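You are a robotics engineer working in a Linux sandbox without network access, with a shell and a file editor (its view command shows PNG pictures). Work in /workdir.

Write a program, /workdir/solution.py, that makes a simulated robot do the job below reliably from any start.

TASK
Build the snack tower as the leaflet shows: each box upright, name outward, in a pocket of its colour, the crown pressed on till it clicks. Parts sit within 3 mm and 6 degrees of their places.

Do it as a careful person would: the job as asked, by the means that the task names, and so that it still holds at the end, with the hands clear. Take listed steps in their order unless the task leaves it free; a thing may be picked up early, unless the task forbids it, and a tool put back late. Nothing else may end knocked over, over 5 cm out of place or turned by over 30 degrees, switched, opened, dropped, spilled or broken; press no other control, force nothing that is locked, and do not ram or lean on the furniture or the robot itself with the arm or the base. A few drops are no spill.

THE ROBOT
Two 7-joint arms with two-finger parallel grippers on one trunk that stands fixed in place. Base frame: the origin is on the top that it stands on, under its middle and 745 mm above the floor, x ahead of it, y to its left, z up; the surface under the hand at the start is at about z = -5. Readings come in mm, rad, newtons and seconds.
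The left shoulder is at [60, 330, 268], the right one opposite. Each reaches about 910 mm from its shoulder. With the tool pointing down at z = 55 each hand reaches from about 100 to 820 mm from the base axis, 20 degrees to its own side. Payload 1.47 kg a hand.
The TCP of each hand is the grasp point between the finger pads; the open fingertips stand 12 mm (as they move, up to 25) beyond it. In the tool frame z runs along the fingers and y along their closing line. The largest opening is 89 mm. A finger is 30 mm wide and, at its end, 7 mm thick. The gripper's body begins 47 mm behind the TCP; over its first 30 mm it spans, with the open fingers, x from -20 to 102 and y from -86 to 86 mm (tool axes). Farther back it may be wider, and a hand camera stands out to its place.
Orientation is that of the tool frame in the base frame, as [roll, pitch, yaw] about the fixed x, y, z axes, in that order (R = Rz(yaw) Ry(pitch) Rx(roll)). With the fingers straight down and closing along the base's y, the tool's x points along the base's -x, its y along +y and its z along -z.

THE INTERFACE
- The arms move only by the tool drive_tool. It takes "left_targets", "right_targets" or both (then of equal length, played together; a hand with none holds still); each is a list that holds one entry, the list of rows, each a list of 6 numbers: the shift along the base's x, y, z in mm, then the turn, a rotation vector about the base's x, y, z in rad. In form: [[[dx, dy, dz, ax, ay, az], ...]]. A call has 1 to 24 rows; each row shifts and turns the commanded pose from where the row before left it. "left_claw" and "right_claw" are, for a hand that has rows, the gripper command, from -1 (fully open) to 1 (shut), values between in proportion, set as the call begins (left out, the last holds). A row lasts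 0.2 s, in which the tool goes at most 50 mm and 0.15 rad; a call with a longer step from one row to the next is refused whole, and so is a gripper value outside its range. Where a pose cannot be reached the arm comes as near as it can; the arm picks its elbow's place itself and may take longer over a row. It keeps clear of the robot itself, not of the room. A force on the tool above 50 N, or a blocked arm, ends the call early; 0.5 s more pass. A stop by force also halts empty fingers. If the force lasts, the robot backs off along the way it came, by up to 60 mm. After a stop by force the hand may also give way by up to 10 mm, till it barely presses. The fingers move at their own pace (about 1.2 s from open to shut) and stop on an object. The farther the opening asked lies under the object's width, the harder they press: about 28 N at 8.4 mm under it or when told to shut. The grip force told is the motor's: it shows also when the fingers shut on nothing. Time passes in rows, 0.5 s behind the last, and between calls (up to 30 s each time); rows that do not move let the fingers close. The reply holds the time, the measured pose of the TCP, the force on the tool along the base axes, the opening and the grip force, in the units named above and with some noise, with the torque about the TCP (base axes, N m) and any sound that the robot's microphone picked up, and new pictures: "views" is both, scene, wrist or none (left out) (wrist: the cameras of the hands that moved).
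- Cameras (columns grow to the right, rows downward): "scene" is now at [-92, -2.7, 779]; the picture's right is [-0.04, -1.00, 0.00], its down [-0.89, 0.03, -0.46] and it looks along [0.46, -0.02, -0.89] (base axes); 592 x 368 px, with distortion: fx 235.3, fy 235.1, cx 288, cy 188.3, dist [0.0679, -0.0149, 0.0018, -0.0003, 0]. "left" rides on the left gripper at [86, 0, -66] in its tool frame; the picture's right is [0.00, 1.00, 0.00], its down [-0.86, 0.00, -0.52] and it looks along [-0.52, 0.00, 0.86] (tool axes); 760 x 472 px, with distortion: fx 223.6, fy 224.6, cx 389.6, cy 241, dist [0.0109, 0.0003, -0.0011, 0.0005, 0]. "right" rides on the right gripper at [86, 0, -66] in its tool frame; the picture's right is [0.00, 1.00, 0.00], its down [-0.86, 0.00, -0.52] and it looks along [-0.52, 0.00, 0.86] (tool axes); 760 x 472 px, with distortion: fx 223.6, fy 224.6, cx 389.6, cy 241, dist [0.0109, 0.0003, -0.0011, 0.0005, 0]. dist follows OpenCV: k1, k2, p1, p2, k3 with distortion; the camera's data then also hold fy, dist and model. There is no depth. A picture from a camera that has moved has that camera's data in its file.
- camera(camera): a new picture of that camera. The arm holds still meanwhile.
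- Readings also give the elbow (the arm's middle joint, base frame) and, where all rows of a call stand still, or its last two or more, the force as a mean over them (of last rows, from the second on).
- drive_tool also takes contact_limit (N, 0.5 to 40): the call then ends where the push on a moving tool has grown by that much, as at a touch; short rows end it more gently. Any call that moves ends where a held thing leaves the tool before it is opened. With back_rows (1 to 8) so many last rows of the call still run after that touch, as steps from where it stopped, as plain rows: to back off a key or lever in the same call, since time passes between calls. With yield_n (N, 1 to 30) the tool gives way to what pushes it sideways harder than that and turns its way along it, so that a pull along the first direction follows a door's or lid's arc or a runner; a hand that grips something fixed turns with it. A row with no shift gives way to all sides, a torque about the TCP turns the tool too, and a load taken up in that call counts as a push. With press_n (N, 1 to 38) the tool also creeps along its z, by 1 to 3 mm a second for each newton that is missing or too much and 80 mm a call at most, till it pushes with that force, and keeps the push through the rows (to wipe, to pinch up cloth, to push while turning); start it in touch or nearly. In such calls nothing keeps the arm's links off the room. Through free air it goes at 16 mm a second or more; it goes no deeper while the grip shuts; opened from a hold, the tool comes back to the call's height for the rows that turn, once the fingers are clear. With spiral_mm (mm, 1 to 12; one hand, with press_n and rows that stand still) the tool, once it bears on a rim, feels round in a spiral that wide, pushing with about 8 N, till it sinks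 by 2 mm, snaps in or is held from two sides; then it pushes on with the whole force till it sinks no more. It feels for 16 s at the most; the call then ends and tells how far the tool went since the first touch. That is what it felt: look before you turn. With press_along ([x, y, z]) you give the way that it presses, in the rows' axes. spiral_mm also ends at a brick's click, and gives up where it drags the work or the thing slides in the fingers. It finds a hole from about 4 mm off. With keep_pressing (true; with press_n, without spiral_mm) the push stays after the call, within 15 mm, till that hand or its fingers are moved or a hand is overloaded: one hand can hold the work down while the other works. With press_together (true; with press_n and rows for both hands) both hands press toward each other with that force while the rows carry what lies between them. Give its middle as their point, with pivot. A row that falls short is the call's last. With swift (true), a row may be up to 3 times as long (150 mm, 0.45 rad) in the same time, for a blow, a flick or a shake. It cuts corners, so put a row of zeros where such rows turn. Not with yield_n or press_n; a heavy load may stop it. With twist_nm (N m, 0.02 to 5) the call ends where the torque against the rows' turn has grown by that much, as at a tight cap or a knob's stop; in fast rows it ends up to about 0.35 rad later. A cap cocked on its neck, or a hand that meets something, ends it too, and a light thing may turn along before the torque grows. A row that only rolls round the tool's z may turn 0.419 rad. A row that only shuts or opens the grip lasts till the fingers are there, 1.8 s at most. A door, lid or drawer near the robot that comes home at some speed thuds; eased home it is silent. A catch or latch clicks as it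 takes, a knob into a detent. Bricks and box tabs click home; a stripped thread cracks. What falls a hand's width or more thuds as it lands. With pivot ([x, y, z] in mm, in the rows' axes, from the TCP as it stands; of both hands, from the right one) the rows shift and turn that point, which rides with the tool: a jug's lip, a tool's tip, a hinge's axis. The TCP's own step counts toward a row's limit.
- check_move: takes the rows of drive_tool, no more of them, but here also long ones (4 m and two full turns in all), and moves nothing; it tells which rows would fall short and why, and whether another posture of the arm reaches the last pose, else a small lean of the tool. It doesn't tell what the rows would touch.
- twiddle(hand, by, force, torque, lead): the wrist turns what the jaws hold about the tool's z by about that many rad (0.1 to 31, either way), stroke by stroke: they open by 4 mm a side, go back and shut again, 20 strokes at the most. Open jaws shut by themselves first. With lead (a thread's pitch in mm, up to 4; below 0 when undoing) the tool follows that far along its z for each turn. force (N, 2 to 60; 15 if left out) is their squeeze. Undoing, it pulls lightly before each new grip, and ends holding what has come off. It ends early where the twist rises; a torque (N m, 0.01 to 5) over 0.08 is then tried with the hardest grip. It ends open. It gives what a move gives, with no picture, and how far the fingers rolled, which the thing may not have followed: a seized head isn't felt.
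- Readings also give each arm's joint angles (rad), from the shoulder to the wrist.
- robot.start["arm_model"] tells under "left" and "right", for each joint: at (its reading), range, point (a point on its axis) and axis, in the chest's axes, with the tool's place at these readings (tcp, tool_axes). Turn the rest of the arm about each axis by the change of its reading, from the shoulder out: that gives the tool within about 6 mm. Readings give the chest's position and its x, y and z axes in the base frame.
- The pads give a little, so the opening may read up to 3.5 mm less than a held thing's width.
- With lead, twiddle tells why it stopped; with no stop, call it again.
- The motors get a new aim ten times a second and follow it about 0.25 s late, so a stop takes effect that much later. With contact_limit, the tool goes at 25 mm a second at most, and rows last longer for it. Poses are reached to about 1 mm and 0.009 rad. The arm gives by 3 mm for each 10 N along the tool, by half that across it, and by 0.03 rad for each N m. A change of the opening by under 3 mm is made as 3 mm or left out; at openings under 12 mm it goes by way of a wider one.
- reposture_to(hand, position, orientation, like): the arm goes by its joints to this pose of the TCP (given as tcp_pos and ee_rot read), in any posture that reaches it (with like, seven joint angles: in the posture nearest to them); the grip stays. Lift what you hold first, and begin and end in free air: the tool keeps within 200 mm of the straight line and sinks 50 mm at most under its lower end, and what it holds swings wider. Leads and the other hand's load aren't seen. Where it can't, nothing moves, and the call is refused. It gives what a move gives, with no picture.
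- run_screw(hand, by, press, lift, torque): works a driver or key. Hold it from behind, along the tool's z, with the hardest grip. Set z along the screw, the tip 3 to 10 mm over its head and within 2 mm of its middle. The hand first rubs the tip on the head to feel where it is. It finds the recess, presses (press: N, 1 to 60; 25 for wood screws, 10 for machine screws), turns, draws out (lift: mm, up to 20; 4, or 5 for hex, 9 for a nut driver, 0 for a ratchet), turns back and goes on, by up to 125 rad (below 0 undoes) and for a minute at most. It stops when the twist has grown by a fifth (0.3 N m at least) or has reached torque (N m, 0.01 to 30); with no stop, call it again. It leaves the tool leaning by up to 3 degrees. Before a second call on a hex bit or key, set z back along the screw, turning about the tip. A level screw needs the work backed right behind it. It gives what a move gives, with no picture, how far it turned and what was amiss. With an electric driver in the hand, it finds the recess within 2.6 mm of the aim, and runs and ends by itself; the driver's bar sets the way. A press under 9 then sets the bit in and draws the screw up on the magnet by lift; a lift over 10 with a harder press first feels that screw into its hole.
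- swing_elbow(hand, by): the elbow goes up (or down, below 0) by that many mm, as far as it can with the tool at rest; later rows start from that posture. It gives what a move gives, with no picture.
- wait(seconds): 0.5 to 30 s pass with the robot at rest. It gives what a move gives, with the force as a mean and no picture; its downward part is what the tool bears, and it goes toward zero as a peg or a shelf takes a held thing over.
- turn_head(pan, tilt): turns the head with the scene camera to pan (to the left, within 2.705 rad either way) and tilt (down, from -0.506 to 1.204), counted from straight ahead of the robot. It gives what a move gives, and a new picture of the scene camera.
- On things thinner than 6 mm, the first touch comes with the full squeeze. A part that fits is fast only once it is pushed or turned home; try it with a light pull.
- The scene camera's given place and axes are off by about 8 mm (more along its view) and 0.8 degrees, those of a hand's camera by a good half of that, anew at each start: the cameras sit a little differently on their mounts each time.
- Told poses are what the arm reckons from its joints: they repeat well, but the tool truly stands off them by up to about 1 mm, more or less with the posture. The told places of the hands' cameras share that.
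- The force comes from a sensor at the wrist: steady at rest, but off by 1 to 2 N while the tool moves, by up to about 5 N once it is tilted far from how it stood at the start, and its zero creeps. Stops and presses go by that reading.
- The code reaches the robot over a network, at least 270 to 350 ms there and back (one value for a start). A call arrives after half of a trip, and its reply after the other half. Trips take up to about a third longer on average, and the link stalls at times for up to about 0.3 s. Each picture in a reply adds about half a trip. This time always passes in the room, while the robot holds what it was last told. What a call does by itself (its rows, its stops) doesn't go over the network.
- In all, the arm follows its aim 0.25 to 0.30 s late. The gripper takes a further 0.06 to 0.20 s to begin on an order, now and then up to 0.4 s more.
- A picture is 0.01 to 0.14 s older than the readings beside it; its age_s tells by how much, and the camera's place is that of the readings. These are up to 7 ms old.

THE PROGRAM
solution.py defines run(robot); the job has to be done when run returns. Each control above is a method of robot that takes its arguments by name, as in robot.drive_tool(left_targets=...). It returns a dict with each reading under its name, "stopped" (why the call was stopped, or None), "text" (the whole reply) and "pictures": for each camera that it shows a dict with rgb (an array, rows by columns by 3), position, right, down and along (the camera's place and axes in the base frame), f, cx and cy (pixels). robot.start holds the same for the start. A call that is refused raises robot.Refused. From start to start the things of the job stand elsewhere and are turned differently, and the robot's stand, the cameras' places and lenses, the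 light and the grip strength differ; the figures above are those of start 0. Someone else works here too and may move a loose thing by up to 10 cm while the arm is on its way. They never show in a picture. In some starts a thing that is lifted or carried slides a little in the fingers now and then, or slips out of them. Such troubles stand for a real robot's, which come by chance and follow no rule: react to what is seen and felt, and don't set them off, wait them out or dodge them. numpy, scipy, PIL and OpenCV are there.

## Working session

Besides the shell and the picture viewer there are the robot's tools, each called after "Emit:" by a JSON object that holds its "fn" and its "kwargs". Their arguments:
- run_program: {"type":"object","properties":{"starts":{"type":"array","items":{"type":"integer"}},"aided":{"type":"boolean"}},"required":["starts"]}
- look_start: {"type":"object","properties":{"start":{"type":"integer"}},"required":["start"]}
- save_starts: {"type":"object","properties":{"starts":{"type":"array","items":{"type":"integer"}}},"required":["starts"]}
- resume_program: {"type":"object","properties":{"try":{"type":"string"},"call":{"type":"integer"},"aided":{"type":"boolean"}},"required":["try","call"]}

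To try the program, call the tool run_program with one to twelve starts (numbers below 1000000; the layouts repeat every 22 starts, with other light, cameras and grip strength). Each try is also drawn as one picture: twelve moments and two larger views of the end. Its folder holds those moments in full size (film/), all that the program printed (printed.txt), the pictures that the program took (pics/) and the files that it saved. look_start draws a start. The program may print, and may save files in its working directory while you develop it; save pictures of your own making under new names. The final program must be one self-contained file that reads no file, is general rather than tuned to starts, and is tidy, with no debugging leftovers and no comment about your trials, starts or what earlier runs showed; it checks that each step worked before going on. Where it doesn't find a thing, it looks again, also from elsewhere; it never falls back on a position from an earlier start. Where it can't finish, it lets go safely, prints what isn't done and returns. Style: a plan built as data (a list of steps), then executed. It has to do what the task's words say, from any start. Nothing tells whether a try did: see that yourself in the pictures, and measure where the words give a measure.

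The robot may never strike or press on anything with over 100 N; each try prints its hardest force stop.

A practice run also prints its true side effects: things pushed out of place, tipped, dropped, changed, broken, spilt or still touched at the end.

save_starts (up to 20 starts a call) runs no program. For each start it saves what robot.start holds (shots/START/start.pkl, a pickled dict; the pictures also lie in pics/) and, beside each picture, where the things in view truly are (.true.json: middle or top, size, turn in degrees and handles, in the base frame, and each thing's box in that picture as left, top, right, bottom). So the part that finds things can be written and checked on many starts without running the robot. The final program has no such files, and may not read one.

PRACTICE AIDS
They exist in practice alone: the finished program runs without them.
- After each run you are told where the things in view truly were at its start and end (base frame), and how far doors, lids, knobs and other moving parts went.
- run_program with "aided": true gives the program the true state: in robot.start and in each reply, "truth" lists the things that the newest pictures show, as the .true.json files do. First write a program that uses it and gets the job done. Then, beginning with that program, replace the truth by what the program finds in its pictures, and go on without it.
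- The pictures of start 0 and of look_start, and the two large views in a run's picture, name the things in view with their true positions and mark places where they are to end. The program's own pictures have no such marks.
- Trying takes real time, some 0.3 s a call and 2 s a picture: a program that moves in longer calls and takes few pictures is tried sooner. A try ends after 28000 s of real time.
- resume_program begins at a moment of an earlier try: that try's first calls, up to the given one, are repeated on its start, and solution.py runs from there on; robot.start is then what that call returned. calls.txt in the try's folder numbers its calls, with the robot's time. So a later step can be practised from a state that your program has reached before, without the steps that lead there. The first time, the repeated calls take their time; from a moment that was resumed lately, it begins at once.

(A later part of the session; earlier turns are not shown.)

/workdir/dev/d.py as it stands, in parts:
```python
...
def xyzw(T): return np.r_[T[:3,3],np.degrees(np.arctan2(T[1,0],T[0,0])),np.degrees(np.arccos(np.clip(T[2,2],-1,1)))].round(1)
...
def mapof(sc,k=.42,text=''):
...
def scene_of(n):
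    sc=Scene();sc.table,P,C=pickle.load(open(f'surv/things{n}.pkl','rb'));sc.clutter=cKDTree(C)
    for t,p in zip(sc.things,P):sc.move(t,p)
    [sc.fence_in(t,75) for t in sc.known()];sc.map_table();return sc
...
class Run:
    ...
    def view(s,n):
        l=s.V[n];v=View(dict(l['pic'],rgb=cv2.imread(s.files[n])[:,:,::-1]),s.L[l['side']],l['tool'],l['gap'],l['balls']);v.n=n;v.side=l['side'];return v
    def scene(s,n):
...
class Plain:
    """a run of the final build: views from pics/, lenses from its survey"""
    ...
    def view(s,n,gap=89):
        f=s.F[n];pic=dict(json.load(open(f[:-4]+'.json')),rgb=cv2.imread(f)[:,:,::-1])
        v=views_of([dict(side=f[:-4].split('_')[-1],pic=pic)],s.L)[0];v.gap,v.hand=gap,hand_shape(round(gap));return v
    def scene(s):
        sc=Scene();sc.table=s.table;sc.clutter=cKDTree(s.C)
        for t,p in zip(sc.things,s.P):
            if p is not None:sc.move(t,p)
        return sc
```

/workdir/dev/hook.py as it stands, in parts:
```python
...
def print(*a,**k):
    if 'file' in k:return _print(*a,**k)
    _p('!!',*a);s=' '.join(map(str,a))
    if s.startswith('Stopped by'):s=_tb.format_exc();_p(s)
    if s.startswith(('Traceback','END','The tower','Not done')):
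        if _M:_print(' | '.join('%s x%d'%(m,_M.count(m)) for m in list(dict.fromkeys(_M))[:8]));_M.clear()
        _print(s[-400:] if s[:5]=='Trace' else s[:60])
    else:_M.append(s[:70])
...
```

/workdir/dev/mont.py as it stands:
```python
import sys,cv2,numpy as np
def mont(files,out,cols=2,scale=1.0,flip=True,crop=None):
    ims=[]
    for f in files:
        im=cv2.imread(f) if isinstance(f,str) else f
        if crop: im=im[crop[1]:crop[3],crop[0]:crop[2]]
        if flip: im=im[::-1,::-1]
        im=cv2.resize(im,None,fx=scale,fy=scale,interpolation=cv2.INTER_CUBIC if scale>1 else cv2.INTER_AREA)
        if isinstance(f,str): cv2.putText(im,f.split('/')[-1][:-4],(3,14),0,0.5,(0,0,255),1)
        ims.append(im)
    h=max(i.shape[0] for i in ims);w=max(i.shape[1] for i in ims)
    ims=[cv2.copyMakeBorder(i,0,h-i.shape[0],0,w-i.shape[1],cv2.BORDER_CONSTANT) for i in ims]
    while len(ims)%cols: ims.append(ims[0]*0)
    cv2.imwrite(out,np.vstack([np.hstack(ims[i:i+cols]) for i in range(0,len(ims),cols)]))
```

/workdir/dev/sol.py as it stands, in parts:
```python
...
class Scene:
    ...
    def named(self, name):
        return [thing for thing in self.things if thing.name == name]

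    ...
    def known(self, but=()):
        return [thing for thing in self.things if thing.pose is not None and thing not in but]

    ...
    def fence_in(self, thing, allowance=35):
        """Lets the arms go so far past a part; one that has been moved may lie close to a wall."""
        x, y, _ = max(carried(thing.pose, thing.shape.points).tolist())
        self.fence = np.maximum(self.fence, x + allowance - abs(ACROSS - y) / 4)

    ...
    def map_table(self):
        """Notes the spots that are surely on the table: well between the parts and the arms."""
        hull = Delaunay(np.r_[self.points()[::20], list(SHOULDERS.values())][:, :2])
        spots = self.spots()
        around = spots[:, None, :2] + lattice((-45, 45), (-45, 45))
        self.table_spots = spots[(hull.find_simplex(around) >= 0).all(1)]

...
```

Emit:
{"fn": "run_program", "kwargs": {"starts": [240,241,242,243,244,245,246,247,248,249,250,251]}}

```text
start 240: the program ran to its end; ended at 1392 s after 522 calls; force stops 0; side effects: none; picture: runs/049_start240/film.png
truly, at the start (base frame, mm): tower base middle [285.0, 70.0, 12.0], turned -78.0 degrees; tower drum middle [446.0, 207.0, 45.0], turned -144.0 degrees; upper tier middle [494.0, -120.0, 38.0], turned -78.0 degrees; wafer snack box middle [120.0, -22.0, 35.0], turned 59.0 degrees; cracker snack box middle [182.0, 258.0, 35.0], turned -35.0 degrees; wafer snack box middle [200.0, 319.0, 35.0], turned 9.0 degrees; cracker snack box middle [-10.0, 227.0, 35.0], turned -164.0 degrees; wafer snack box middle [439.0, 8.0, 35.0], turned -179.0 degrees; cracker snack box middle [469.0, 113.0, 35.0], turned -72.0 degrees; wafer snack box middle [91.0, 54.0, 35.0], turned 4.0 degrees; cracker snack box middle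 [337.0, 273.0, 35.0], turned -91.0 degrees; coconut snack box middle [41.0, 188.0, 28.0], turned 143.0 degrees; coconut snack box middle [156.0, 186.0, 28.0], turned 17.0 degrees; coconut snack box middle [432.0, 61.0, 28.0], turned 117.0 degrees; large ribbon hoop middle [236.0, -186.0, 16.0], turned -16.0 degrees; small ribbon hoop middle [538.0, -258.0, 12.0], turned -74.0 degrees
truly, at the end (base frame, mm): tower base middle [285.0, 70.0, 12.0], turned -78.0 degrees; tower drum middle [286.0, 70.0, 59.0], turned 102.0 degrees; upper tier middle [286.0, 70.0, 131.0], turned -78.0 degrees; wafer snack box middle [300.0, 4.0, 49.0], turned 13.0 degrees; cracker snack box middle [322.0, 127.0, 49.0], turned 148.0 degrees; wafer snack box middle [271.0, 136.0, 49.0], turned -168.0 degrees; cracker snack box middle [228.0, 107.0, 49.0], turned -124.0 degrees; wafer snack box middle [219.0, 55.0, 49.0], turned -78.0 degrees; cracker snack box middle [343.0, 33.0, 49.0], turned 57.0 degrees; wafer snack box middle [352.0, 84.0, 49.0], turned 102.0 degrees; cracker snack box middle [249.0, 13.0, 49.0], turned -33.0 degrees; coconut snack box middle [55.0, 427.0, 28.0], turned -68.0 degrees; coconut snack box middle [294.0, 34.0, 126.0], turned 12.0 degrees; coconut snack box middle [250.0, 62.0, 126.0], turned -78.0 degrees; coconut snack box middle [322.0, 78.0, 126.0], turned 103.0 degrees; large ribbon hoop middle [280.0, 68.0, 46.0], turned -78.0 degrees
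fit purple box: no hand can get at the part
fit purple box: no hand can get at the part
fit purple box: no hand can get at the part
fit purple box: no hand can get at the part
fit purple box: no hand can get at the part
fit purple box: no hand can get at the part
fit purple box: no hand can get at the part
fit purple box: no hand can get at the part
fit purple box: no hand can get at the part
fit purple box: no hand can get at the part
fit purple box: no hand can get at the part
fit purple box: no hand can get at the part
fit purple box: no hand can get at the part
fit purple box: no hand can get at the part
fit purple box: no hand can get at the part
fit purple box: no hand can get at the part
fit purple box: no hand can get at the part
fit purple box: no hand can get at the part
fit purple box: no hand can get at the part
fit purple box: no hand can get at the part
Not done: fit purple box, inspect tier, fit small hoop, centre small hoop, fit crown, press crown, fit topper, centre large hoop, centre topper, inspect crown

start 241: the program ran to its end; ended at 1652 s after 784 calls; force stops 0; side effects: none; picture: runs/049_start241/film.png
truly, at the start (base frame, mm): tower base middle [332.0, -25.0, 10.0], turned -83.0 degrees; tower drum middle [309.0, 151.0, 42.0], turned 61.0 degrees; upper tier middle [482.0, -203.0, 35.0], turned -79.0 degrees; wafer snack box middle [99.0, 12.0, 32.0], turned -5.0 degrees; cracker snack box middle [447.0, 149.0, 32.0], turned 178.0 degrees; wafer snack box middle [379.0, 321.0, 32.0], turned -100.0 degrees; cracker snack box middle [268.0, 234.0, 32.0], turned -86.0 degrees; wafer snack box middle [466.0, -10.0, 32.0], turned 118.0 degrees; cracker snack box middle [193.0, 30.0, 32.0], turned 102.0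 degrees; wafer snack box middle [473.0, 73.0, 32.0], turned 98.0 degrees; cracker snack box middle [58.0, 134.0, 32.0], turned -166.0 degrees; coconut snack box middle [236.0, 152.0, 25.0], turned 106.0 degrees; coconut snack box middle [382.0, 259.0, 25.0], turned 27.0 degrees; coconut snack box middle [481.0, 342.0, 25.0], turned -63.0 degrees; coconut snack box middle [313.0, 353.0, 25.0], turned -5.0 degrees; large ribbon hoop middle [241.0, -278.0, 13.0], turned -141.0 degrees
truly, at the end (base frame, mm): tower base middle [332.0, -25.0, 10.0], turned -83.0 degrees; tower drum middle [332.0, -25.0, 56.0], turned -83.0 degrees; upper tier middle [333.0, -25.0, 128.0], turned -84.0 degrees; wafer snack box middle [340.0, -92.0, 46.0], turned 7.0 degrees; cracker snack box middle [279.0, 17.0, 46.0], turned -128.0 degrees; wafer snack box middle [400.0, -17.0, 46.0], turned 97.0 degrees; cracker snack box middle [386.0, -67.0, 46.0], turned 52.0 degrees; wafer snack box middle [265.0, -33.0, 46.0], turned -83.0 degrees; cracker snack box middle [289.0, -79.0, 46.0], turned -38.0 degrees; wafer snack box middle [325.0, 43.0, 46.0], turned -173.0 degrees; cracker snack box middle [375.0, 28.0, 46.0], turned 142.0 degrees; coconut snack box middle [370.0, -22.0, 123.0], turned 96.0 degrees; coconut snack box middle [296.0, -30.0, 123.0], turned -84.0 degrees; coconut snack box middle [337.0, -62.0, 123.0], turned 6.0 degrees; coconut snack box middle [329.0, 11.0, 123.0], turned -174.0 degrees; large ribbon hoop middle [327.0, -26.0, 43.0], turned -83.0 degrees
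fit yellow box: the yellow box slipped out of the hand
fit yellow box: the yellow box slipped out of the hand
fit yellow box: the yellow box does not go down
fit yellow box: the yellow box does not stand as it did
fit yellow box: the yellow box does not stand as it did
fit tier: the tier does not stand as it did
fit small hoop: the small hoop slipped out of the hand
The tower is built.

start 242: the program ran to its end; ended at 1265 s after 584 calls; force stops 0; side effects: none; picture: runs/049_start242/film.png
truly, at the start (base frame, mm): tower base middle [293.0, 7.0, 13.0], turned -77.0 degrees; tower drum middle [428.0, 194.0, 46.0], turned 77.0 degrees; upper tier middle [506.0, -117.0, 39.0], turned -77.0 degrees; wafer snack box middle [213.0, 163.0, 36.0], turned -170.0 degrees; cracker snack box middle [269.0, 173.0, 36.0], turned 111.0 degrees; wafer snack box middle [126.0, 27.0, 36.0], turned -55.0 degrees; cracker snack box middle [169.0, 228.0, 36.0], turned 25.0 degrees; wafer snack box middle [179.0, 298.0, 36.0], turned -112.0 degrees; cracker snack box middle [369.0, 402.0, 36.0], turned 99.0 degrees; wafer snack box middle [459.0, 1.0, 36.0], turned -64.0 degrees; cracker snack box middle [110.0, 81.0, 36.0], turned 32.0 degrees; coconut snack box middle [69.0, 198.0, 29.0], turned -138.0 degrees; coconut snack box middle [253.0, 347.0, 29.0], turned -79.0 degrees; coconut snack box middle [424.0, 342.0, 29.0], turned -135.0 degrees; coconut snack box middle [256.0, 233.0, 29.0], turned 179.0 degrees; large ribbon hoop middle [336.0, -205.0, 17.0], turned -77.0 degrees
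truly, at the end (base frame, mm): tower base middle [293.0, 7.0, 13.0], turned -77.0 degrees; tower drum middle [294.0, 7.0, 60.0], turned -77.0 degrees; upper tier middle [294.0, 7.0, 132.0], turned -167.0 degrees; wafer snack box middle [227.0, -9.0, 50.0], turned -77.0 degrees; cracker snack box middle [330.0, 65.0, 50.0], turned 148.0 degrees; wafer snack box middle [359.0, 23.0, 50.0], turned 103.0 degrees; cracker snack box middle [236.0, 44.0, 50.0], turned -122.0 degrees; wafer snack box middle [278.0, 73.0, 50.0], turned -168.0 degrees; cracker snack box middle [257.0, -51.0, 50.0], turned -32.0 degrees; wafer snack box middle [309.0, -59.0, 50.0], turned 13.0 degrees; cracker snack box middle [351.0, -29.0, 50.0], turned 58.0 degrees; coconut snack box middle [331.0, 15.0, 127.0], turned 103.0 degrees; coconut snack box middle [286.0, 43.0, 127.0], turned -167.0 degrees; coconut snack box middle [303.0, -29.0, 127.0], turned 13.0 degrees; coconut snack box middle [258.0, -2.0, 127.0], turned -77.0 degrees; large ribbon hoop middle [288.0, 6.0, 47.0], turned -77.0 degrees
fit yellow box: the yellow box slipped out of the hand
fit tier: the tier does not stand as it did
The tower is built.

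start 243: the program ran to its end; ended at 1178 s after 546 calls; force stops 0; side effects: none; picture: runs/049_start243/film.png
truly, at the start (base frame, mm): tower base middle [321.0, -371.0, 6.0], turned -89.0 degrees; tower drum middle [500.0, 43.0, 38.0], turned 19.0 degrees; upper tier middle [507.0, -568.0, 32.0], turned -83.0 degrees; wafer snack box middle [374.0, -224.0, 28.0], turned 47.0 degrees; cracker snack box middle [283.0, -79.0, 28.0], turned 32.0 degrees; wafer snack box middle [333.0, -146.0, 28.0], turned 179.0 degrees; cracker snack box middle [312.0, -201.0, 28.0], turned -24.0 degrees; wafer snack box middle [485.0, -248.0, 28.0], turned -102.0 degrees; cracker snack box middle [193.0, -134.0, 28.0], turned -124.0 degrees; wafer snack box middle [551.0, -365.0, 28.0], turned 1.0 degrees; cracker snack box middle [500.0, -33.0, 28.0], turned 175.0 degrees; coconut snack box middle [270.0, -19.0, 22.0], turned 118.0 degrees; coconut snack box middle [225.0, -241.0, 22.0], turned -22.0 degrees; coconut snack box middle [457.0, -184.0, 22.0], turned 46.0 degrees; coconut snack box middle [368.0, -91.0, 22.0], turned -135.0 degrees; large ribbon hoop middle [157.0, -613.0, 10.0], turned 109.0 degrees
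truly, at the end (base frame, mm): tower base middle [321.0, -371.0, 6.0], turned -89.0 degrees; tower drum middle [321.0, -371.0, 52.0], turned 0.0 degrees; upper tier middle [321.0, -371.0, 125.0], turned -179.0 degrees; wafer snack box middle [322.0, -439.0, 42.0], turned 1.0 degrees; cracker snack box middle [369.0, -322.0, 42.0], turned 135.0 degrees; wafer snack box middle [320.0, -303.0, 42.0], turned -179.0 degrees; cracker snack box middle [272.0, -323.0, 42.0], turned -133.0 degrees; wafer snack box middle [389.0, -369.0, 42.0], turned 91.0 degrees; cracker snack box middle [273.0, -419.0, 42.0], turned -44.0 degrees; wafer snack box middle [253.0, -371.0, 42.0], turned -89.0 degrees; cracker snack box middle [369.0, -418.0, 42.0], turned 46.0 degrees; coconut snack box middle [358.0, -371.0, 120.0], turned 91.0 degrees; coconut snack box middle [285.0, -372.0, 120.0], turned -89.0 degrees; coconut snack box middle [322.0, -408.0, 120.0], turned 1.0 degrees; coconut snack box middle [321.0, -334.0, 120.0], turned -179.0 degrees; large ribbon hoop middle [321.0, -365.0, 40.0], turned -180.0 degrees
The tower is built.

start 244: the program ran to its end; ended at 1131 s after 529 calls; force stops 0; side effects: none; picture: runs/049_start244/film.png
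truly, at the start (base frame, mm): tower base middle [390.0, -300.0, 5.0], turned 108.0 degrees; tower drum middle [352.0, 26.0, 38.0], turned -148.0 degrees; upper tier middle [504.0, -502.0, 31.0], turned -109.0 degrees; wafer snack box middle [310.0, -139.0, 28.0], turned -44.0 degrees; cracker snack box middle [184.0, -266.0, 28.0], turned 57.0 degrees; wafer snack box middle [497.0, -137.0, 28.0], turned -12.0 degrees; cracker snack box middle [187.0, -170.0, 28.0], turned -164.0 degrees; wafer snack box middle [274.0, -83.0, 28.0], turned 108.0 degrees; cracker snack box middle [513.0, -28.0, 28.0], turned 68.0 degrees; wafer snack box middle [559.0, -247.0, 28.0], turned 51.0 degrees; cracker snack box middle [123.0, 2.0, 28.0], turned -18.0 degrees; coconut snack box middle [200.0, -35.0, 21.0], turned 146.0 degrees; coconut snack box middle [522.0, 51.0, 21.0], turned 144.0 degrees; coconut snack box middle [364.0, -99.0, 21.0], turned -128.0 degrees; coconut snack box middle [549.0, -164.0, 21.0], turned -81.0 degrees; large ribbon hoop middle [157.0, -530.0, 9.0], turned 125.0 degrees
truly, at the end (base frame, mm): tower base middle [390.0, -300.0, 5.0], turned 108.0 degrees; tower drum middle [390.0, -300.0, 52.0], turned 18.0 degrees; upper tier middle [391.0, -300.0, 124.0], turned 108.0 degrees; wafer snack box middle [455.0, -279.0, 42.0], turned 108.0 degrees; cracker snack box middle [330.0, -269.0, 42.0], turned -117.0 degrees; wafer snack box middle [369.0, -236.0, 42.0], turned -162.0 degrees; cracker snack box middle [421.0, -239.0, 42.0], turned 153.0 degrees; wafer snack box middle [411.0, -364.0, 42.0], turned 18.0 degrees; cracker snack box middle [359.0, -361.0, 42.0], turned -27.0 degrees; wafer snack box middle [325.0, -321.0, 42.0],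 turned -72.0 degrees; cracker snack box middle [450.0, -330.0, 42.0], turned 63.0 degrees; coconut snack box middle [426.0, -288.0, 119.0], turned 108.0 degrees; coconut snack box middle [355.0, -311.0, 119.0], turned -72.0 degrees; coconut snack box middle [402.0, -335.0, 119.0], turned 18.0 degrees; coconut snack box middle [380.0, -265.0, 119.0], turned -162.0 degrees; large ribbon hoop middle [383.0, -300.0, 39.0], turned -72.0 degrees
fit small hoop: the small hoop does not stand as it did
The tower is built.

start 245: the program ran to its end; ended at 1307 s after 585 calls; force stops 0; side effects: none; picture: runs/049_start245/film.png
truly, at the start (base frame, mm): tower base middle [273.0, -114.0, 5.0], turned -100.0 degrees; tower drum middle [448.0, -119.0, 38.0], turned -143.0 degrees; upper tier middle [486.0, -310.0, 31.0], turned -90.0 degrees; wafer snack box middle [346.0, 82.0, 28.0], turned -92.0 degrees; cracker snack box middle [236.0, 95.0, 28.0], turned 113.0 degrees; wafer snack box middle [277.0, 162.0, 28.0], turned -61.0 degrees; cracker snack box middle [492.0, 213.0, 28.0], turned 101.0 degrees; wafer snack box middle [345.0, 169.0, 28.0], turned -45.0 degrees; cracker snack box middle [294.0, 34.0, 28.0], turned -31.0 degrees; wafer snack box middle [411.0, -194.0, 28.0], turned -90.0 degrees; cracker snack box middle [479.0, -5.0, 28.0], turned 58.0 degrees; coconut snack box middle [315.0, 263.0, 21.0], turned -154.0 degrees; coconut snack box middle [179.0, 131.0, 21.0], turned 164.0 degrees; coconut snack box middle [242.0, 263.0, 21.0], turned 30.0 degrees; coconut snack box middle [431.0, 197.0, 21.0], turned -99.0 degrees; large ribbon hoop middle [260.0, -328.0, 9.0], turned -93.0 degrees
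truly, at the end (base frame, mm): tower base middle [273.0, -114.0, 5.0], turned -100.0 degrees; tower drum middle [273.0, -114.0, 52.0], turned -10.0 degrees; upper tier middle [273.0, -115.0, 124.0], turned 170.0 degrees; wafer snack box middle [205.0, -103.0, 42.0], turned -100.0 degrees; cracker snack box middle [234.0, -58.0, 42.0], turned -145.0 degrees; wafer snack box middle [340.0, -127.0, 42.0], turned 80.0 degrees; cracker snack box middle [329.0, -75.0, 42.0], turned 125.0 degrees; wafer snack box middle [284.0, -47.0, 42.0], turned 170.0 degrees; cracker snack box middle [217.0, -153.0, 42.0], turned -56.0 degrees; wafer snack box middle [260.0, -181.0, 42.0], turned -10.0 degrees; cracker snack box middle [312.0, -170.0, 42.0], turned 34.0 degrees; coconut snack box middle [280.0, -79.0, 119.0], turned 170.0 degrees; coconut snack box middle [237.0, -108.0, 119.0], turned -100.0 degrees; coconut snack box middle [267.0, -151.0, 119.0], turned -10.0 degrees; coconut snack box middle [309.0, -121.0, 119.0], turned 80.0 degrees; large ribbon hoop middle [266.0, -114.0, 39.0], turned -101.0 degrees
fit large hoop: the large hoop does not stand as it did
fit large hoop: the large hoop does not stand as it did
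fit topper: the topper slipped out of the hand
The tower is built.

start 246: the program ran to its end; ended at 1340 s after 594 calls; force stops 0; side effects: none; picture: runs/049_start246/film.png
truly, at the start (base frame, mm): tower base middle [304.0, -349.0, 14.0], turned -92.0 degrees; tower drum middle [480.0, -218.0, 47.0], turned -1.0 degrees; upper tier middle [541.0, -512.0, 40.0], turned -84.0 degrees; wafer snack box middle [464.0, -374.0, 37.0], turned 6.0 degrees; cracker snack box middle [117.0, -107.0, 37.0], turned 71.0 degrees; wafer snack box middle [483.0, -37.0, 37.0], turned 9.0 degrees; cracker snack box middle [181.0, -156.0, 37.0], turned 0.0 degrees; wafer snack box middle [519.0, -340.0, 37.0], turned 111.0 degrees; cracker snack box middle [126.0, -215.0, 37.0], turned 65.0 degrees; wafer snack box middle [68.0, -58.0, 37.0], turned 109.0 degrees; cracker snack box middle [251.0, -224.0, 37.0], turned -171.0 degrees; coconut snack box middle [445.0, -136.0, 30.0], turned -69.0 degrees; coconut snack box middle [34.0, -236.0, 30.0], turned 40.0 degrees; coconut snack box middle [386.0, -221.0, 30.0], turned -16.0 degrees; coconut snack box middle [323.0, -18.0, 30.0], turned -147.0 degrees; large ribbon hoop middle [281.0, -554.0, 18.0], turned -94.0 degrees
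truly, at the end (base frame, mm): tower base middle [304.0, -349.0, 14.0], turned -92.0 degrees; tower drum middle [304.0, -349.0, 61.0], turned 87.0 degrees; upper tier middle [304.0, -349.0, 133.0], turned -3.0 degrees; wafer snack box middle [372.0, -352.0, 51.0], turned 88.0 degrees; cracker snack box middle [351.0, -399.0, 51.0], turned 43.0 degrees; wafer snack box middle [306.0, -283.0, 51.0], turned 178.0 degrees; cracker snack box middle [354.0, -303.0, 51.0], turned 133.0 degrees; wafer snack box middle [302.0, -417.0, 51.0], turned -2.0 degrees; cracker snack box middle [255.0, -396.0, 51.0], turned -47.0 degrees; wafer snack box middle [235.0, -347.0, 51.0], turned -92.0 degrees; cracker snack box middle [258.0, -300.0, 51.0], turned -137.0 degrees; coconut snack box middle [341.0, -351.0, 128.0], turned 87.0 degrees; coconut snack box middle [268.0, -346.0, 128.0], turned -93.0 degrees; coconut snack box middle [303.0, -386.0, 128.0], turned -3.0 degrees; coconut snack box middle [306.0, -312.0, 128.0], turned 177.0 degrees; large ribbon hoop middle [305.0, -357.0, 48.0], turned -2.0 degrees
fit purple box: right hand would fall short: row 3, 4 (row 3: the arm would meet the robot's body; short by 13.0 mm and 0.0 rad; no clear posture reaches the last pose from here; it does with the tool turned by [0.052, 0.227, -0.122] rad about the base axes)
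fit purple box: right hand would fall short: row 3, 4 (row 3: the arm would meet the robot's body; short by 18.0 mm and 0.0 rad; no clear posture reaches the last pose from here; it does with the tool turned by [-0.14, 0.175, -0.14] rad about the base axes)
fit small hoop: the small hoop does not stand as it did
fit crown: the crown does not stand as it did
The tower is built.

start 247: the program ran to its end; ended at 1311 s after 627 calls; force stops 0; side effects: none; picture: runs/049_start247/film.png
truly, at the start (base frame, mm): tower base middle [326.0, -403.0, 7.0], turned 5.0 degrees; tower drum middle [466.0, -353.0, 40.0], turned 178.0 degrees; upper tier middle [541.0, -558.0, 33.0], turned -84.0 degrees; cracker snack box middle [544.0, -44.0, 29.0], turned -35.0 degrees; wafer snack box middle [532.0, -290.0, 29.0], turned -31.0 degrees; cracker snack box middle [154.0, -67.0, 29.0], turned 129.0 degrees; wafer snack box middle [332.0, -87.0, 29.0], turned 76.0 degrees; cracker snack box middle [168.0, -244.0, 29.0], turned 127.0 degrees; wafer snack box middle [274.0, -80.0, 29.0], turned 26.0 degrees; cracker snack box middle [471.0, -194.0, 29.0], turned 15.0 degrees; coconut snack box middle [285.0, -256.0, 23.0], turned 114.0 degrees; coconut snack box middle [381.0, -203.0, 23.0], turned 46.0 degrees; coconut snack box middle [471.0, -258.0, 23.0], turned 97.0 degrees; coconut snack box middle [112.0, -169.0, 23.0], turned -45.0 degrees; large ribbon hoop middle [314.0, -610.0, 11.0], turned -82.0 degrees; small ribbon hoop middle [525.0, -707.0, 7.0], turned -78.0 degrees
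truly, at the end (base frame, mm): tower base middle [326.0, -403.0, 7.0], turned 5.0 degrees; tower drum middle [326.0, -404.0, 54.0], turned -175.0 degrees; upper tier middle [326.0, -404.0, 126.0], turned 4.0 degrees; wafer snack box middle [258.0, -410.0, 43.0], turned -85.0 degrees; cracker snack box middle [379.0, -447.0, 43.0], turned 50.0 degrees; wafer snack box middle [333.0, -471.0, 43.0], turned 5.0 degrees; cracker snack box middle [273.0, -360.0, 43.0], turned -130.0 degrees; wafer snack box middle [320.0, -336.0, 43.0], turned -175.0 degrees; cracker snack box middle [283.0, -456.0, 43.0], turned -40.0 degrees; wafer snack box middle [394.0, -397.0, 43.0], turned 95.0 degrees; cracker snack box middle [369.0, -352.0, 43.0], turned 141.0 degrees; coconut snack box middle [363.0, -401.0, 121.0], turned 94.0 degrees; coconut snack box middle [330.0, -441.0, 121.0], turned 5.0 degrees; coconut snack box middle [324.0, -368.0, 121.0], turned -176.0 degrees; coconut snack box middle [290.0, -407.0, 121.0], turned -86.0 degrees; large ribbon hoop middle [320.0, -406.0, 41.0], turned -84.0 degrees
fit purple box: the purple box does not go down
fit small hoop: the small hoop does not stand as it did
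The tower is built.

start 248: the program ran to its end; ended at 1204 s after 557 calls; force stops 0; side effects: none; picture: runs/049_start248/film.png
truly, at the start (base frame, mm): tower base middle [326.0, -225.0, 12.0], turned -85.0 degrees; tower drum middle [426.0, -63.0, 45.0], turned 81.0 degrees; upper tier middle [383.0, -398.0, 38.0], turned -175.0 degrees; wafer snack box middle [189.0, -174.0, 34.0], turned 164.0 degrees; cracker snack box middle [474.0, 122.0, 34.0], turned 84.0 degrees; wafer snack box middle [181.0, -232.0, 34.0], turned 16.0 degrees; cracker snack box middle [490.0, -300.0, 34.0], turned 59.0 degrees; wafer snack box middle [113.0, -175.0, 34.0], turned 45.0 degrees; cracker snack box middle [342.0, -73.0, 34.0], turned 26.0 degrees; wafer snack box middle [250.0, -49.0, 34.0], turned 36.0 degrees; cracker snack box middle [472.0, -217.0, 34.0], turned 27.0 degrees; coconut snack box middle [110.0, -16.0, 28.0], turned 167.0 degrees; coconut snack box middle [206.0, 72.0, 28.0], turned 48.0 degrees; coconut snack box middle [367.0, 118.0, 28.0], turned -179.0 degrees; coconut snack box middle [333.0, 2.0, 28.0], turned -134.0 degrees; large ribbon hoop middle [212.0, -446.0, 16.0], turned 3.0 degrees
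truly, at the end (base frame, mm): tower base middle [326.0, -225.0, 12.0], turned -85.0 degrees; tower drum middle [327.0, -224.0, 59.0], turned -175.0 degrees; upper tier middle [327.0, -224.0, 131.0], turned -85.0 degrees; wafer snack box middle [333.0, -293.0, 48.0], turned 5.0 degrees; cracker snack box middle [275.0, -181.0, 48.0], turned -130.0 degrees; wafer snack box middle [394.0, -219.0, 48.0], turned 95.0 degrees; cracker snack box middle [378.0, -269.0, 48.0], turned 50.0 degrees; wafer snack box middle [259.0, -230.0, 48.0], turned -85.0 degrees; cracker snack box middle [284.0, -276.0, 48.0], turned -40.0 degrees; wafer snack box middle [320.0, -156.0, 48.0], turned -175.0 degrees; cracker snack box middle [370.0, -173.0, 48.0], turned 140.0 degrees; coconut snack box middle [325.0, -188.0, 126.0], turned -175.0 degrees; coconut snack box middle [330.0, -261.0, 126.0], turned 5.0 degrees; coconut snack box middle [364.0, -222.0, 126.0], turned 95.0 degrees; coconut snack box middle [290.0, -227.0, 126.0], turned -85.0 degrees; large ribbon hoop middle [320.0, -226.0, 46.0], turned -85.0 degrees
fit small hoop: the small hoop does not stand as it did
The tower is built.

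start 249: the program ran to its end; ended at 1210 s after 573 calls; force stops 0; side effects: none; picture: runs/049_start249/film.png
truly, at the start (base frame, mm): tower base middle [225.0, -392.0, 7.0], turned -102.0 degrees; tower drum middle [404.0, -271.0, 40.0], turned -134.0 degrees; upper tier middle [387.0, -548.0, 33.0], turned -108.0 degrees; wafer snack box middle [41.0, -250.0, 30.0], turned -172.0 degrees; cracker snack box middle [497.0, -58.0, 30.0], turned 51.0 degrees; wafer snack box middle [440.0, -161.0, 30.0], turned -116.0 degrees; cracker snack box middle [403.0, -355.0, 30.0], turned 83.0 degrees; wafer snack box middle [402.0, -437.0, 30.0], turned 43.0 degrees; cracker snack box middle [505.0, -125.0, 30.0], turned 86.0 degrees; wafer snack box middle [254.0, -74.0, 30.0], turned 170.0 degrees; cracker snack box middle [124.0, -235.0, 30.0], turned -60.0 degrees; coconut snack box middle [306.0, -270.0, 23.0], turned 173.0 degrees; coconut snack box middle [234.0, -228.0, 23.0], turned -103.0 degrees; coconut snack box middle [270.0, -126.0, 23.0], turned -131.0 degrees; coconut snack box middle [172.0, -102.0, 23.0], turned 82.0 degrees; small ribbon hoop middle [348.0, -720.0, 7.0], turned -74.0 degrees
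truly, at the end (base frame, mm): tower base middle [266.0, -408.0, 7.0], turned -101.0 degrees; upper tier middle [267.0, -408.0, 126.0], turned -103.0 degrees; wafer snack box middle [200.0, -394.0, 44.0], turned -100.0 degrees; cracker snack box middle [228.0, -351.0, 44.0], turned -146.0 degrees; wafer snack box middle [252.0, -474.0, 44.0], turned -11.0 degrees; cracker snack box middle [305.0, -464.0, 44.0], turned 34.0 degrees; wafer snack box middle [333.0, -421.0, 44.0], turned 78.0 degrees; cracker snack box middle [324.0, -370.0, 44.0], turned 124.0 degrees; wafer snack box middle [279.0, -341.0, 44.0], turned 169.0 degrees; cracker snack box middle [209.0, -445.0, 44.0], turned -56.0 degrees; coconut snack box middle [275.0, -372.0, 121.0], turned 167.0 degrees; coconut snack box middle [231.0, -400.0, 121.0], turned -103.0 degrees; coconut snack box middle [303.0, -415.0, 121.0], turned 77.0 degrees; coconut snack box middle [259.0, -444.0, 121.0], turned -13.0 degrees; large ribbon hoop middle [265.0, -415.0, 41.0], turned -12.0 degrees; small ribbon hoop middle [266.0, -414.0, 119.0], turned -10.0 degrees
The tower is built.

start 250: the program ran to its end; ended at 1167 s after 553 calls; force stops 0; side effects: none; picture: runs/049_start250/film.png
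truly, at the start (base frame, mm): tower base middle [273.0, -227.0, 15.0], turned -102.0 degrees; tower drum middle [421.0, 80.0, 47.0], turned 52.0 degrees; upper tier middle [430.0, -446.0, 41.0], turned -99.0 degrees; wafer snack box middle [142.0, -58.0, 37.0], turned 124.0 degrees; cracker snack box middle [495.0, 105.0, 37.0], turned -106.0 degrees; wafer snack box middle [153.0, -128.0, 37.0], turned 107.0 degrees; cracker snack box middle [125.0, 14.0, 37.0], turned -173.0 degrees; wafer snack box middle [431.0, -312.0, 37.0], turned -148.0 degrees; cracker snack box middle [412.0, -201.0, 37.0], turned 60.0 degrees; wafer snack box middle [423.0, -33.0, 37.0], turned 53.0 degrees; cracker snack box middle [220.0, -77.0, 37.0], turned 37.0 degrees; coconut snack box middle [265.0, 9.0, 31.0], turned 67.0 degrees; coconut snack box middle [219.0, 42.0, 31.0], turned 55.0 degrees; coconut snack box middle [416.0, -108.0, 31.0], turned 43.0 degrees; coconut snack box middle [202.0, 186.0, 31.0], turned -127.0 degrees; large ribbon hoop middle [209.0, -453.0, 19.0], turned -98.0 degrees
truly, at the end (base frame, mm): tower base middle [273.0, -227.0, 15.0], turned -102.0 degrees; tower drum middle [273.0, -228.0, 61.0], turned -102.0 degrees; upper tier middle [273.0, -228.0, 134.0], turned -101.0 degrees; wafer snack box middle [287.0, -160.0, 51.0], turned 168.0 degrees; cracker snack box middle [215.0, -264.0, 51.0], turned -57.0 degrees; wafer snack box middle [340.0, -243.0, 51.0], turned 77.0 degrees; cracker snack box middle [330.0, -190.0, 51.0], turned 123.0 degrees; wafer snack box middle [207.0, -212.0, 51.0], turned -103.0 degrees; cracker snack box middle [309.0, -285.0, 51.0], turned 32.0 degrees; wafer snack box middle [259.0, -293.0, 51.0], turned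 -12.0 degrees; cracker snack box middle [236.0, -169.0, 51.0], turned -147.0 degrees; coconut snack box middle [281.0, -192.0, 129.0], turned 169.0 degrees; coconut snack box middle [266.0, -264.0, 129.0], turned -11.0 degrees; coconut snack box middle [237.0, -221.0, 129.0], turned -101.0 degrees; coconut snack box middle [310.0, -236.0, 129.0], turned 78.0 degrees; large ribbon hoop middle [272.0, -232.0, 49.0], turned -12.0 degrees
The tower is built.

start 251: the program ran to its end; ended at 1346 s after 639 calls; force stops 0; side effects: none; picture: runs/049_start251/film.png
truly, at the start (base frame, mm): tower base middle [267.0, -334.0, 10.0], turned -5.0 degrees; tower drum middle [462.0, -349.0, 43.0], turned -175.0 degrees; upper tier middle [445.0, -539.0, 36.0], turned -94.0 degrees; wafer snack box middle [373.0, -39.0, 33.0], turned 138.0 degrees; cracker snack box middle [465.0, -119.0, 33.0], turned -31.0 degrees; wafer snack box middle [289.0, -34.0, 33.0], turned -9.0 degrees; cracker snack box middle [138.0, 18.0, 33.0], turned 153.0 degrees; wafer snack box middle [261.0, -86.0, 33.0], turned 107.0 degrees; cracker snack box middle [150.0, -157.0, 33.0], turned 55.0 degrees; wafer snack box middle [487.0, -189.0, 33.0], turned 166.0 degrees; cracker snack box middle [458.0, -56.0, 33.0], turned -114.0 degrees; coconut snack box middle [135.0, -222.0, 26.0], turned -125.0 degrees; coconut snack box middle [295.0, 30.0, 26.0], turned 44.0 degrees; coconut snack box middle [68.0, -109.0, 26.0], turned -132.0 degrees; coconut snack box middle [483.0, -266.0, 26.0], turned -6.0 degrees; large ribbon hoop middle [48.0, -520.0, 14.0], turned 179.0 degrees
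truly, at the end (base frame, mm): tower base middle [283.0, -335.0, 10.0], turned -5.0 degrees; tower drum middle [283.0, -334.0, 57.0], turned 85.0 degrees; upper tier middle [283.0, -334.0, 129.0], turned 174.0 degrees; wafer snack box middle [351.0, -342.0, 47.0], turned 85.0 degrees; cracker snack box middle [231.0, -378.0, 47.0], turned -50.0 degrees; wafer snack box middle [277.0, -402.0, 47.0], turned -6.0 degrees; cracker snack box middle [335.0, -292.0, 47.0], turned 130.0 degrees; wafer snack box middle [288.0, -267.0, 47.0], turned 175.0 degrees; cracker snack box middle [239.0, -282.0, 47.0], turned -140.0 degrees; wafer snack box middle [215.0, -328.0, 47.0], turned -96.0 degrees; cracker snack box middle [327.0, -387.0, 47.0], turned 40.0 degrees; coconut snack box middle [246.0, -330.0, 124.0], turned -96.0 degrees; coconut snack box middle [280.0, -371.0, 124.0], turned -6.0 degrees; coconut snack box middle [287.0, -298.0, 124.0], turned 174.0 degrees; coconut snack box middle [319.0, -338.0, 124.0], turned 84.0 degrees; large ribbon hoop middle [283.0, -342.0, 44.0], turned -6.0 degrees
fit large hoop: the large hoop does not stand as it did
fit large hoop: the large hoop does not stand as it did
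The tower is built.
```

```bash
cd /workdir; cat src/25_kinematics.py | sed -n 60,116p; grep -n "def hand_balls" -A22 src/*.py | cut -d- -f3- | head -40; cd dev; cat > t146.py <<'E'
from d import *
R=Plain('049_start240');sc=R.scene();sc.map_table();[sc.fence_in(t,75) for t in sc.known()]
print(sc.table,[xyzw(t.pose) if t.pose is not None else None for t in sc.named('purple box')])
ims=[cv2.resize(mapof(sc),(760,472)),cv2.resize(mapof(scene_of(20)),(760,472))]+[R.view(n).rgb[:,:,::-1] for n in R.N[-2:]]
mont(ims,'/tmp/a.png',cols=2,flip=False)
E
OMP_NUM_THREADS=1 python t146.py
```

```text
        q = postures_for(side, tool, best[6] * SIGNS[side][6] + np.linspace(-span, span, 161))
        if not len(q):
            return None
        best = q[np.argmin(strain(q) if near is None else length(q - near))]
    return best


@lru_cache(maxsize=None)
def hand_balls(gap):
    """Balls (x, y, z, radius) that fill the hand at an opening, in the tool's frame."""
    tip, half = tip_reach(gap), gap / 2
    joint = np.array([0, half + 12, tip - 47])
    knuckle = np.array([0, np.interp(gap, (0, 45, 89), (44, 65, 79)),
                        np.interp(gap, (0, 45, 89), (-43, -51, -68))])
    jaw = [(lattice((-11.5, -4, 4, 11.5), [half + 3.5], [tip - 3.5]), 3.7),
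           (lattice((-9, 0, 9), [half + 6.5], tip - np.array([15, 24, 33, 42])), 6.7),
           (joint + np.linspace(0, 1, 5)[:, None] * (knuckle - joint), 9.5)]
    parts = jaw + [(centres * (1, -1, 1), radius) for centres, radius in jaw] + [
        (lattice((-12, 10), (-41, -20, 0, 20, 41), [-59]), 13),
        (lattice([0], (-24, 0, 24), (-82, -110)), 31), (lattice([0], (-14, 14), (-138, -165)), 40),
        (np.array([(-40, 0, -90), (-40, 0, -108)]), 21), (np.array([(88, 0, -80)]), 24),
        (np.array([(60, 0, -102)]), 12)]
    return np.vstack([np.c_[centres, np.full(len(centres), radius)] for centres, radius in parts])


def carried_balls(pose, balls):
    centres = carried(pose, balls[:, :3])
    return np.append(centres, np.broadcast_to(balls[:, 3:], centres.shape[:-1] + (1,)), -1)


def robot_balls(side, joints):
    """Balls that fill an arm and its open hand."""
    tool, balls = arm_at(side, joints)
    return np.r_[balls, carried_balls(tool, lattice((-20, 60), (-45, 45), (-90, -15), [50]))]


def gap_between(balls, others):
    balls = balls.reshape(-1, 1, 4)
    return (length(balls[..., :3] - others[:, :3]) - balls[..., 3] - others[:, 3]).min()


def trunk_points():
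    """Points on the parts of the robot that never move: the arms' columns and the head's stand."""
    column, stand = Shape(pitch=6), Shape(pitch=6)
    column.lathe([(64, 0), (66, 50), (66, 320)], ANY)
    stand.lathe([(52, 0), (52, 90)], ANY)
    stand.block((-113, -33, 84), (75, 33, 105), ANY)
    stand.block((-38, -14, 105), (22, 14, 800), ANY)
    points = stand.patches[:, :3] - 0.17 * np.maximum(stand.patches[:, 2:3] - 108, 0) * X
    return np.concatenate([points] + [column.patches[:, :3] + shoulder * (1, 1, 0)
                                      for shoulder in SHOULDERS.values()])


TRUNK = cKDTree(trunk_points())
TRUNK_BALLS = np.r_[lattice([60], (-330, 330), np.arange(0, 290, 40), [52]),
                    lattice([0], [0], (20, 60), [48]), lattice((-80, -30, 10, 50), [0], [95], [32]),
                    [(10 - 0.17 * z, 0, z, 26) for z in range(130, 500, 35)]]
src/25_kinematics.py:68:def hand_balls(gap):
    """Balls (x, y, z, radius) that fill the hand at an opening, in the tool's frame."""
    tip, half = tip_reach(gap), gap / 2
    joint = np.array([0, half + 12, tip - 47])
    knuckle = np.array([0, np.interp(gap, (0, 45, 89), (44, 65, 79)),
                        np.interp(gap, (0, 45, 89), (-43, -51, -68))])
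    jaw = [(lattice((-11.5, -4, 4, 11.5), [half + 3.5], [tip - 3.5]), 3.7),
           (lattice((-9, 0, 9), [half + 6.5], tip - np.array([15, 24, 33, 42])), 6.7),
           (joint + np.linspace(0, 1, 5)[:, None] * (knuckle - joint), 9.5)]
    parts = jaw + [(centres * (1, -1, 1), radius) for centres, radius in jaw] + [
        (lattice((-12, 10), (-41, -20, 0, 20, 41), [-59]), 13),
        (lattice([0], (-24, 0, 24), (-82, -110)), 31), (lattice([0], (-14, 14), (-138, -165)), 40),
        (np.array([(-40, 0, -90), (-40, 0, -108)]), 21), (np.array([(88, 0, -80)]), 24),
        (np.array([(60, 0, -102)]), 12)]
    return np.vstack([np.c_[centres, np.full(len(centres), radius)] for centres, radius in parts])


def carried_balls(pose, balls):
    centres = carried(pose, balls[:, :3])
    return np.append(centres, np.broadcast_to(balls[:, 3:], centres.shape[:-1] + (1,)), -1)


def robot_balls(side, joints):
-1.8782681285276486 [array([ 55.7, 426.8,  -2.8, -67.4,   0. ]), array([156.4, 186.2,  -2.6,  16.6,   0. ]), array([ 40.7, 187.6,  -2.9, 142.9,   0. ]), array([432.5,  60.9,  -2.5, 117.7,   0. ])]
```

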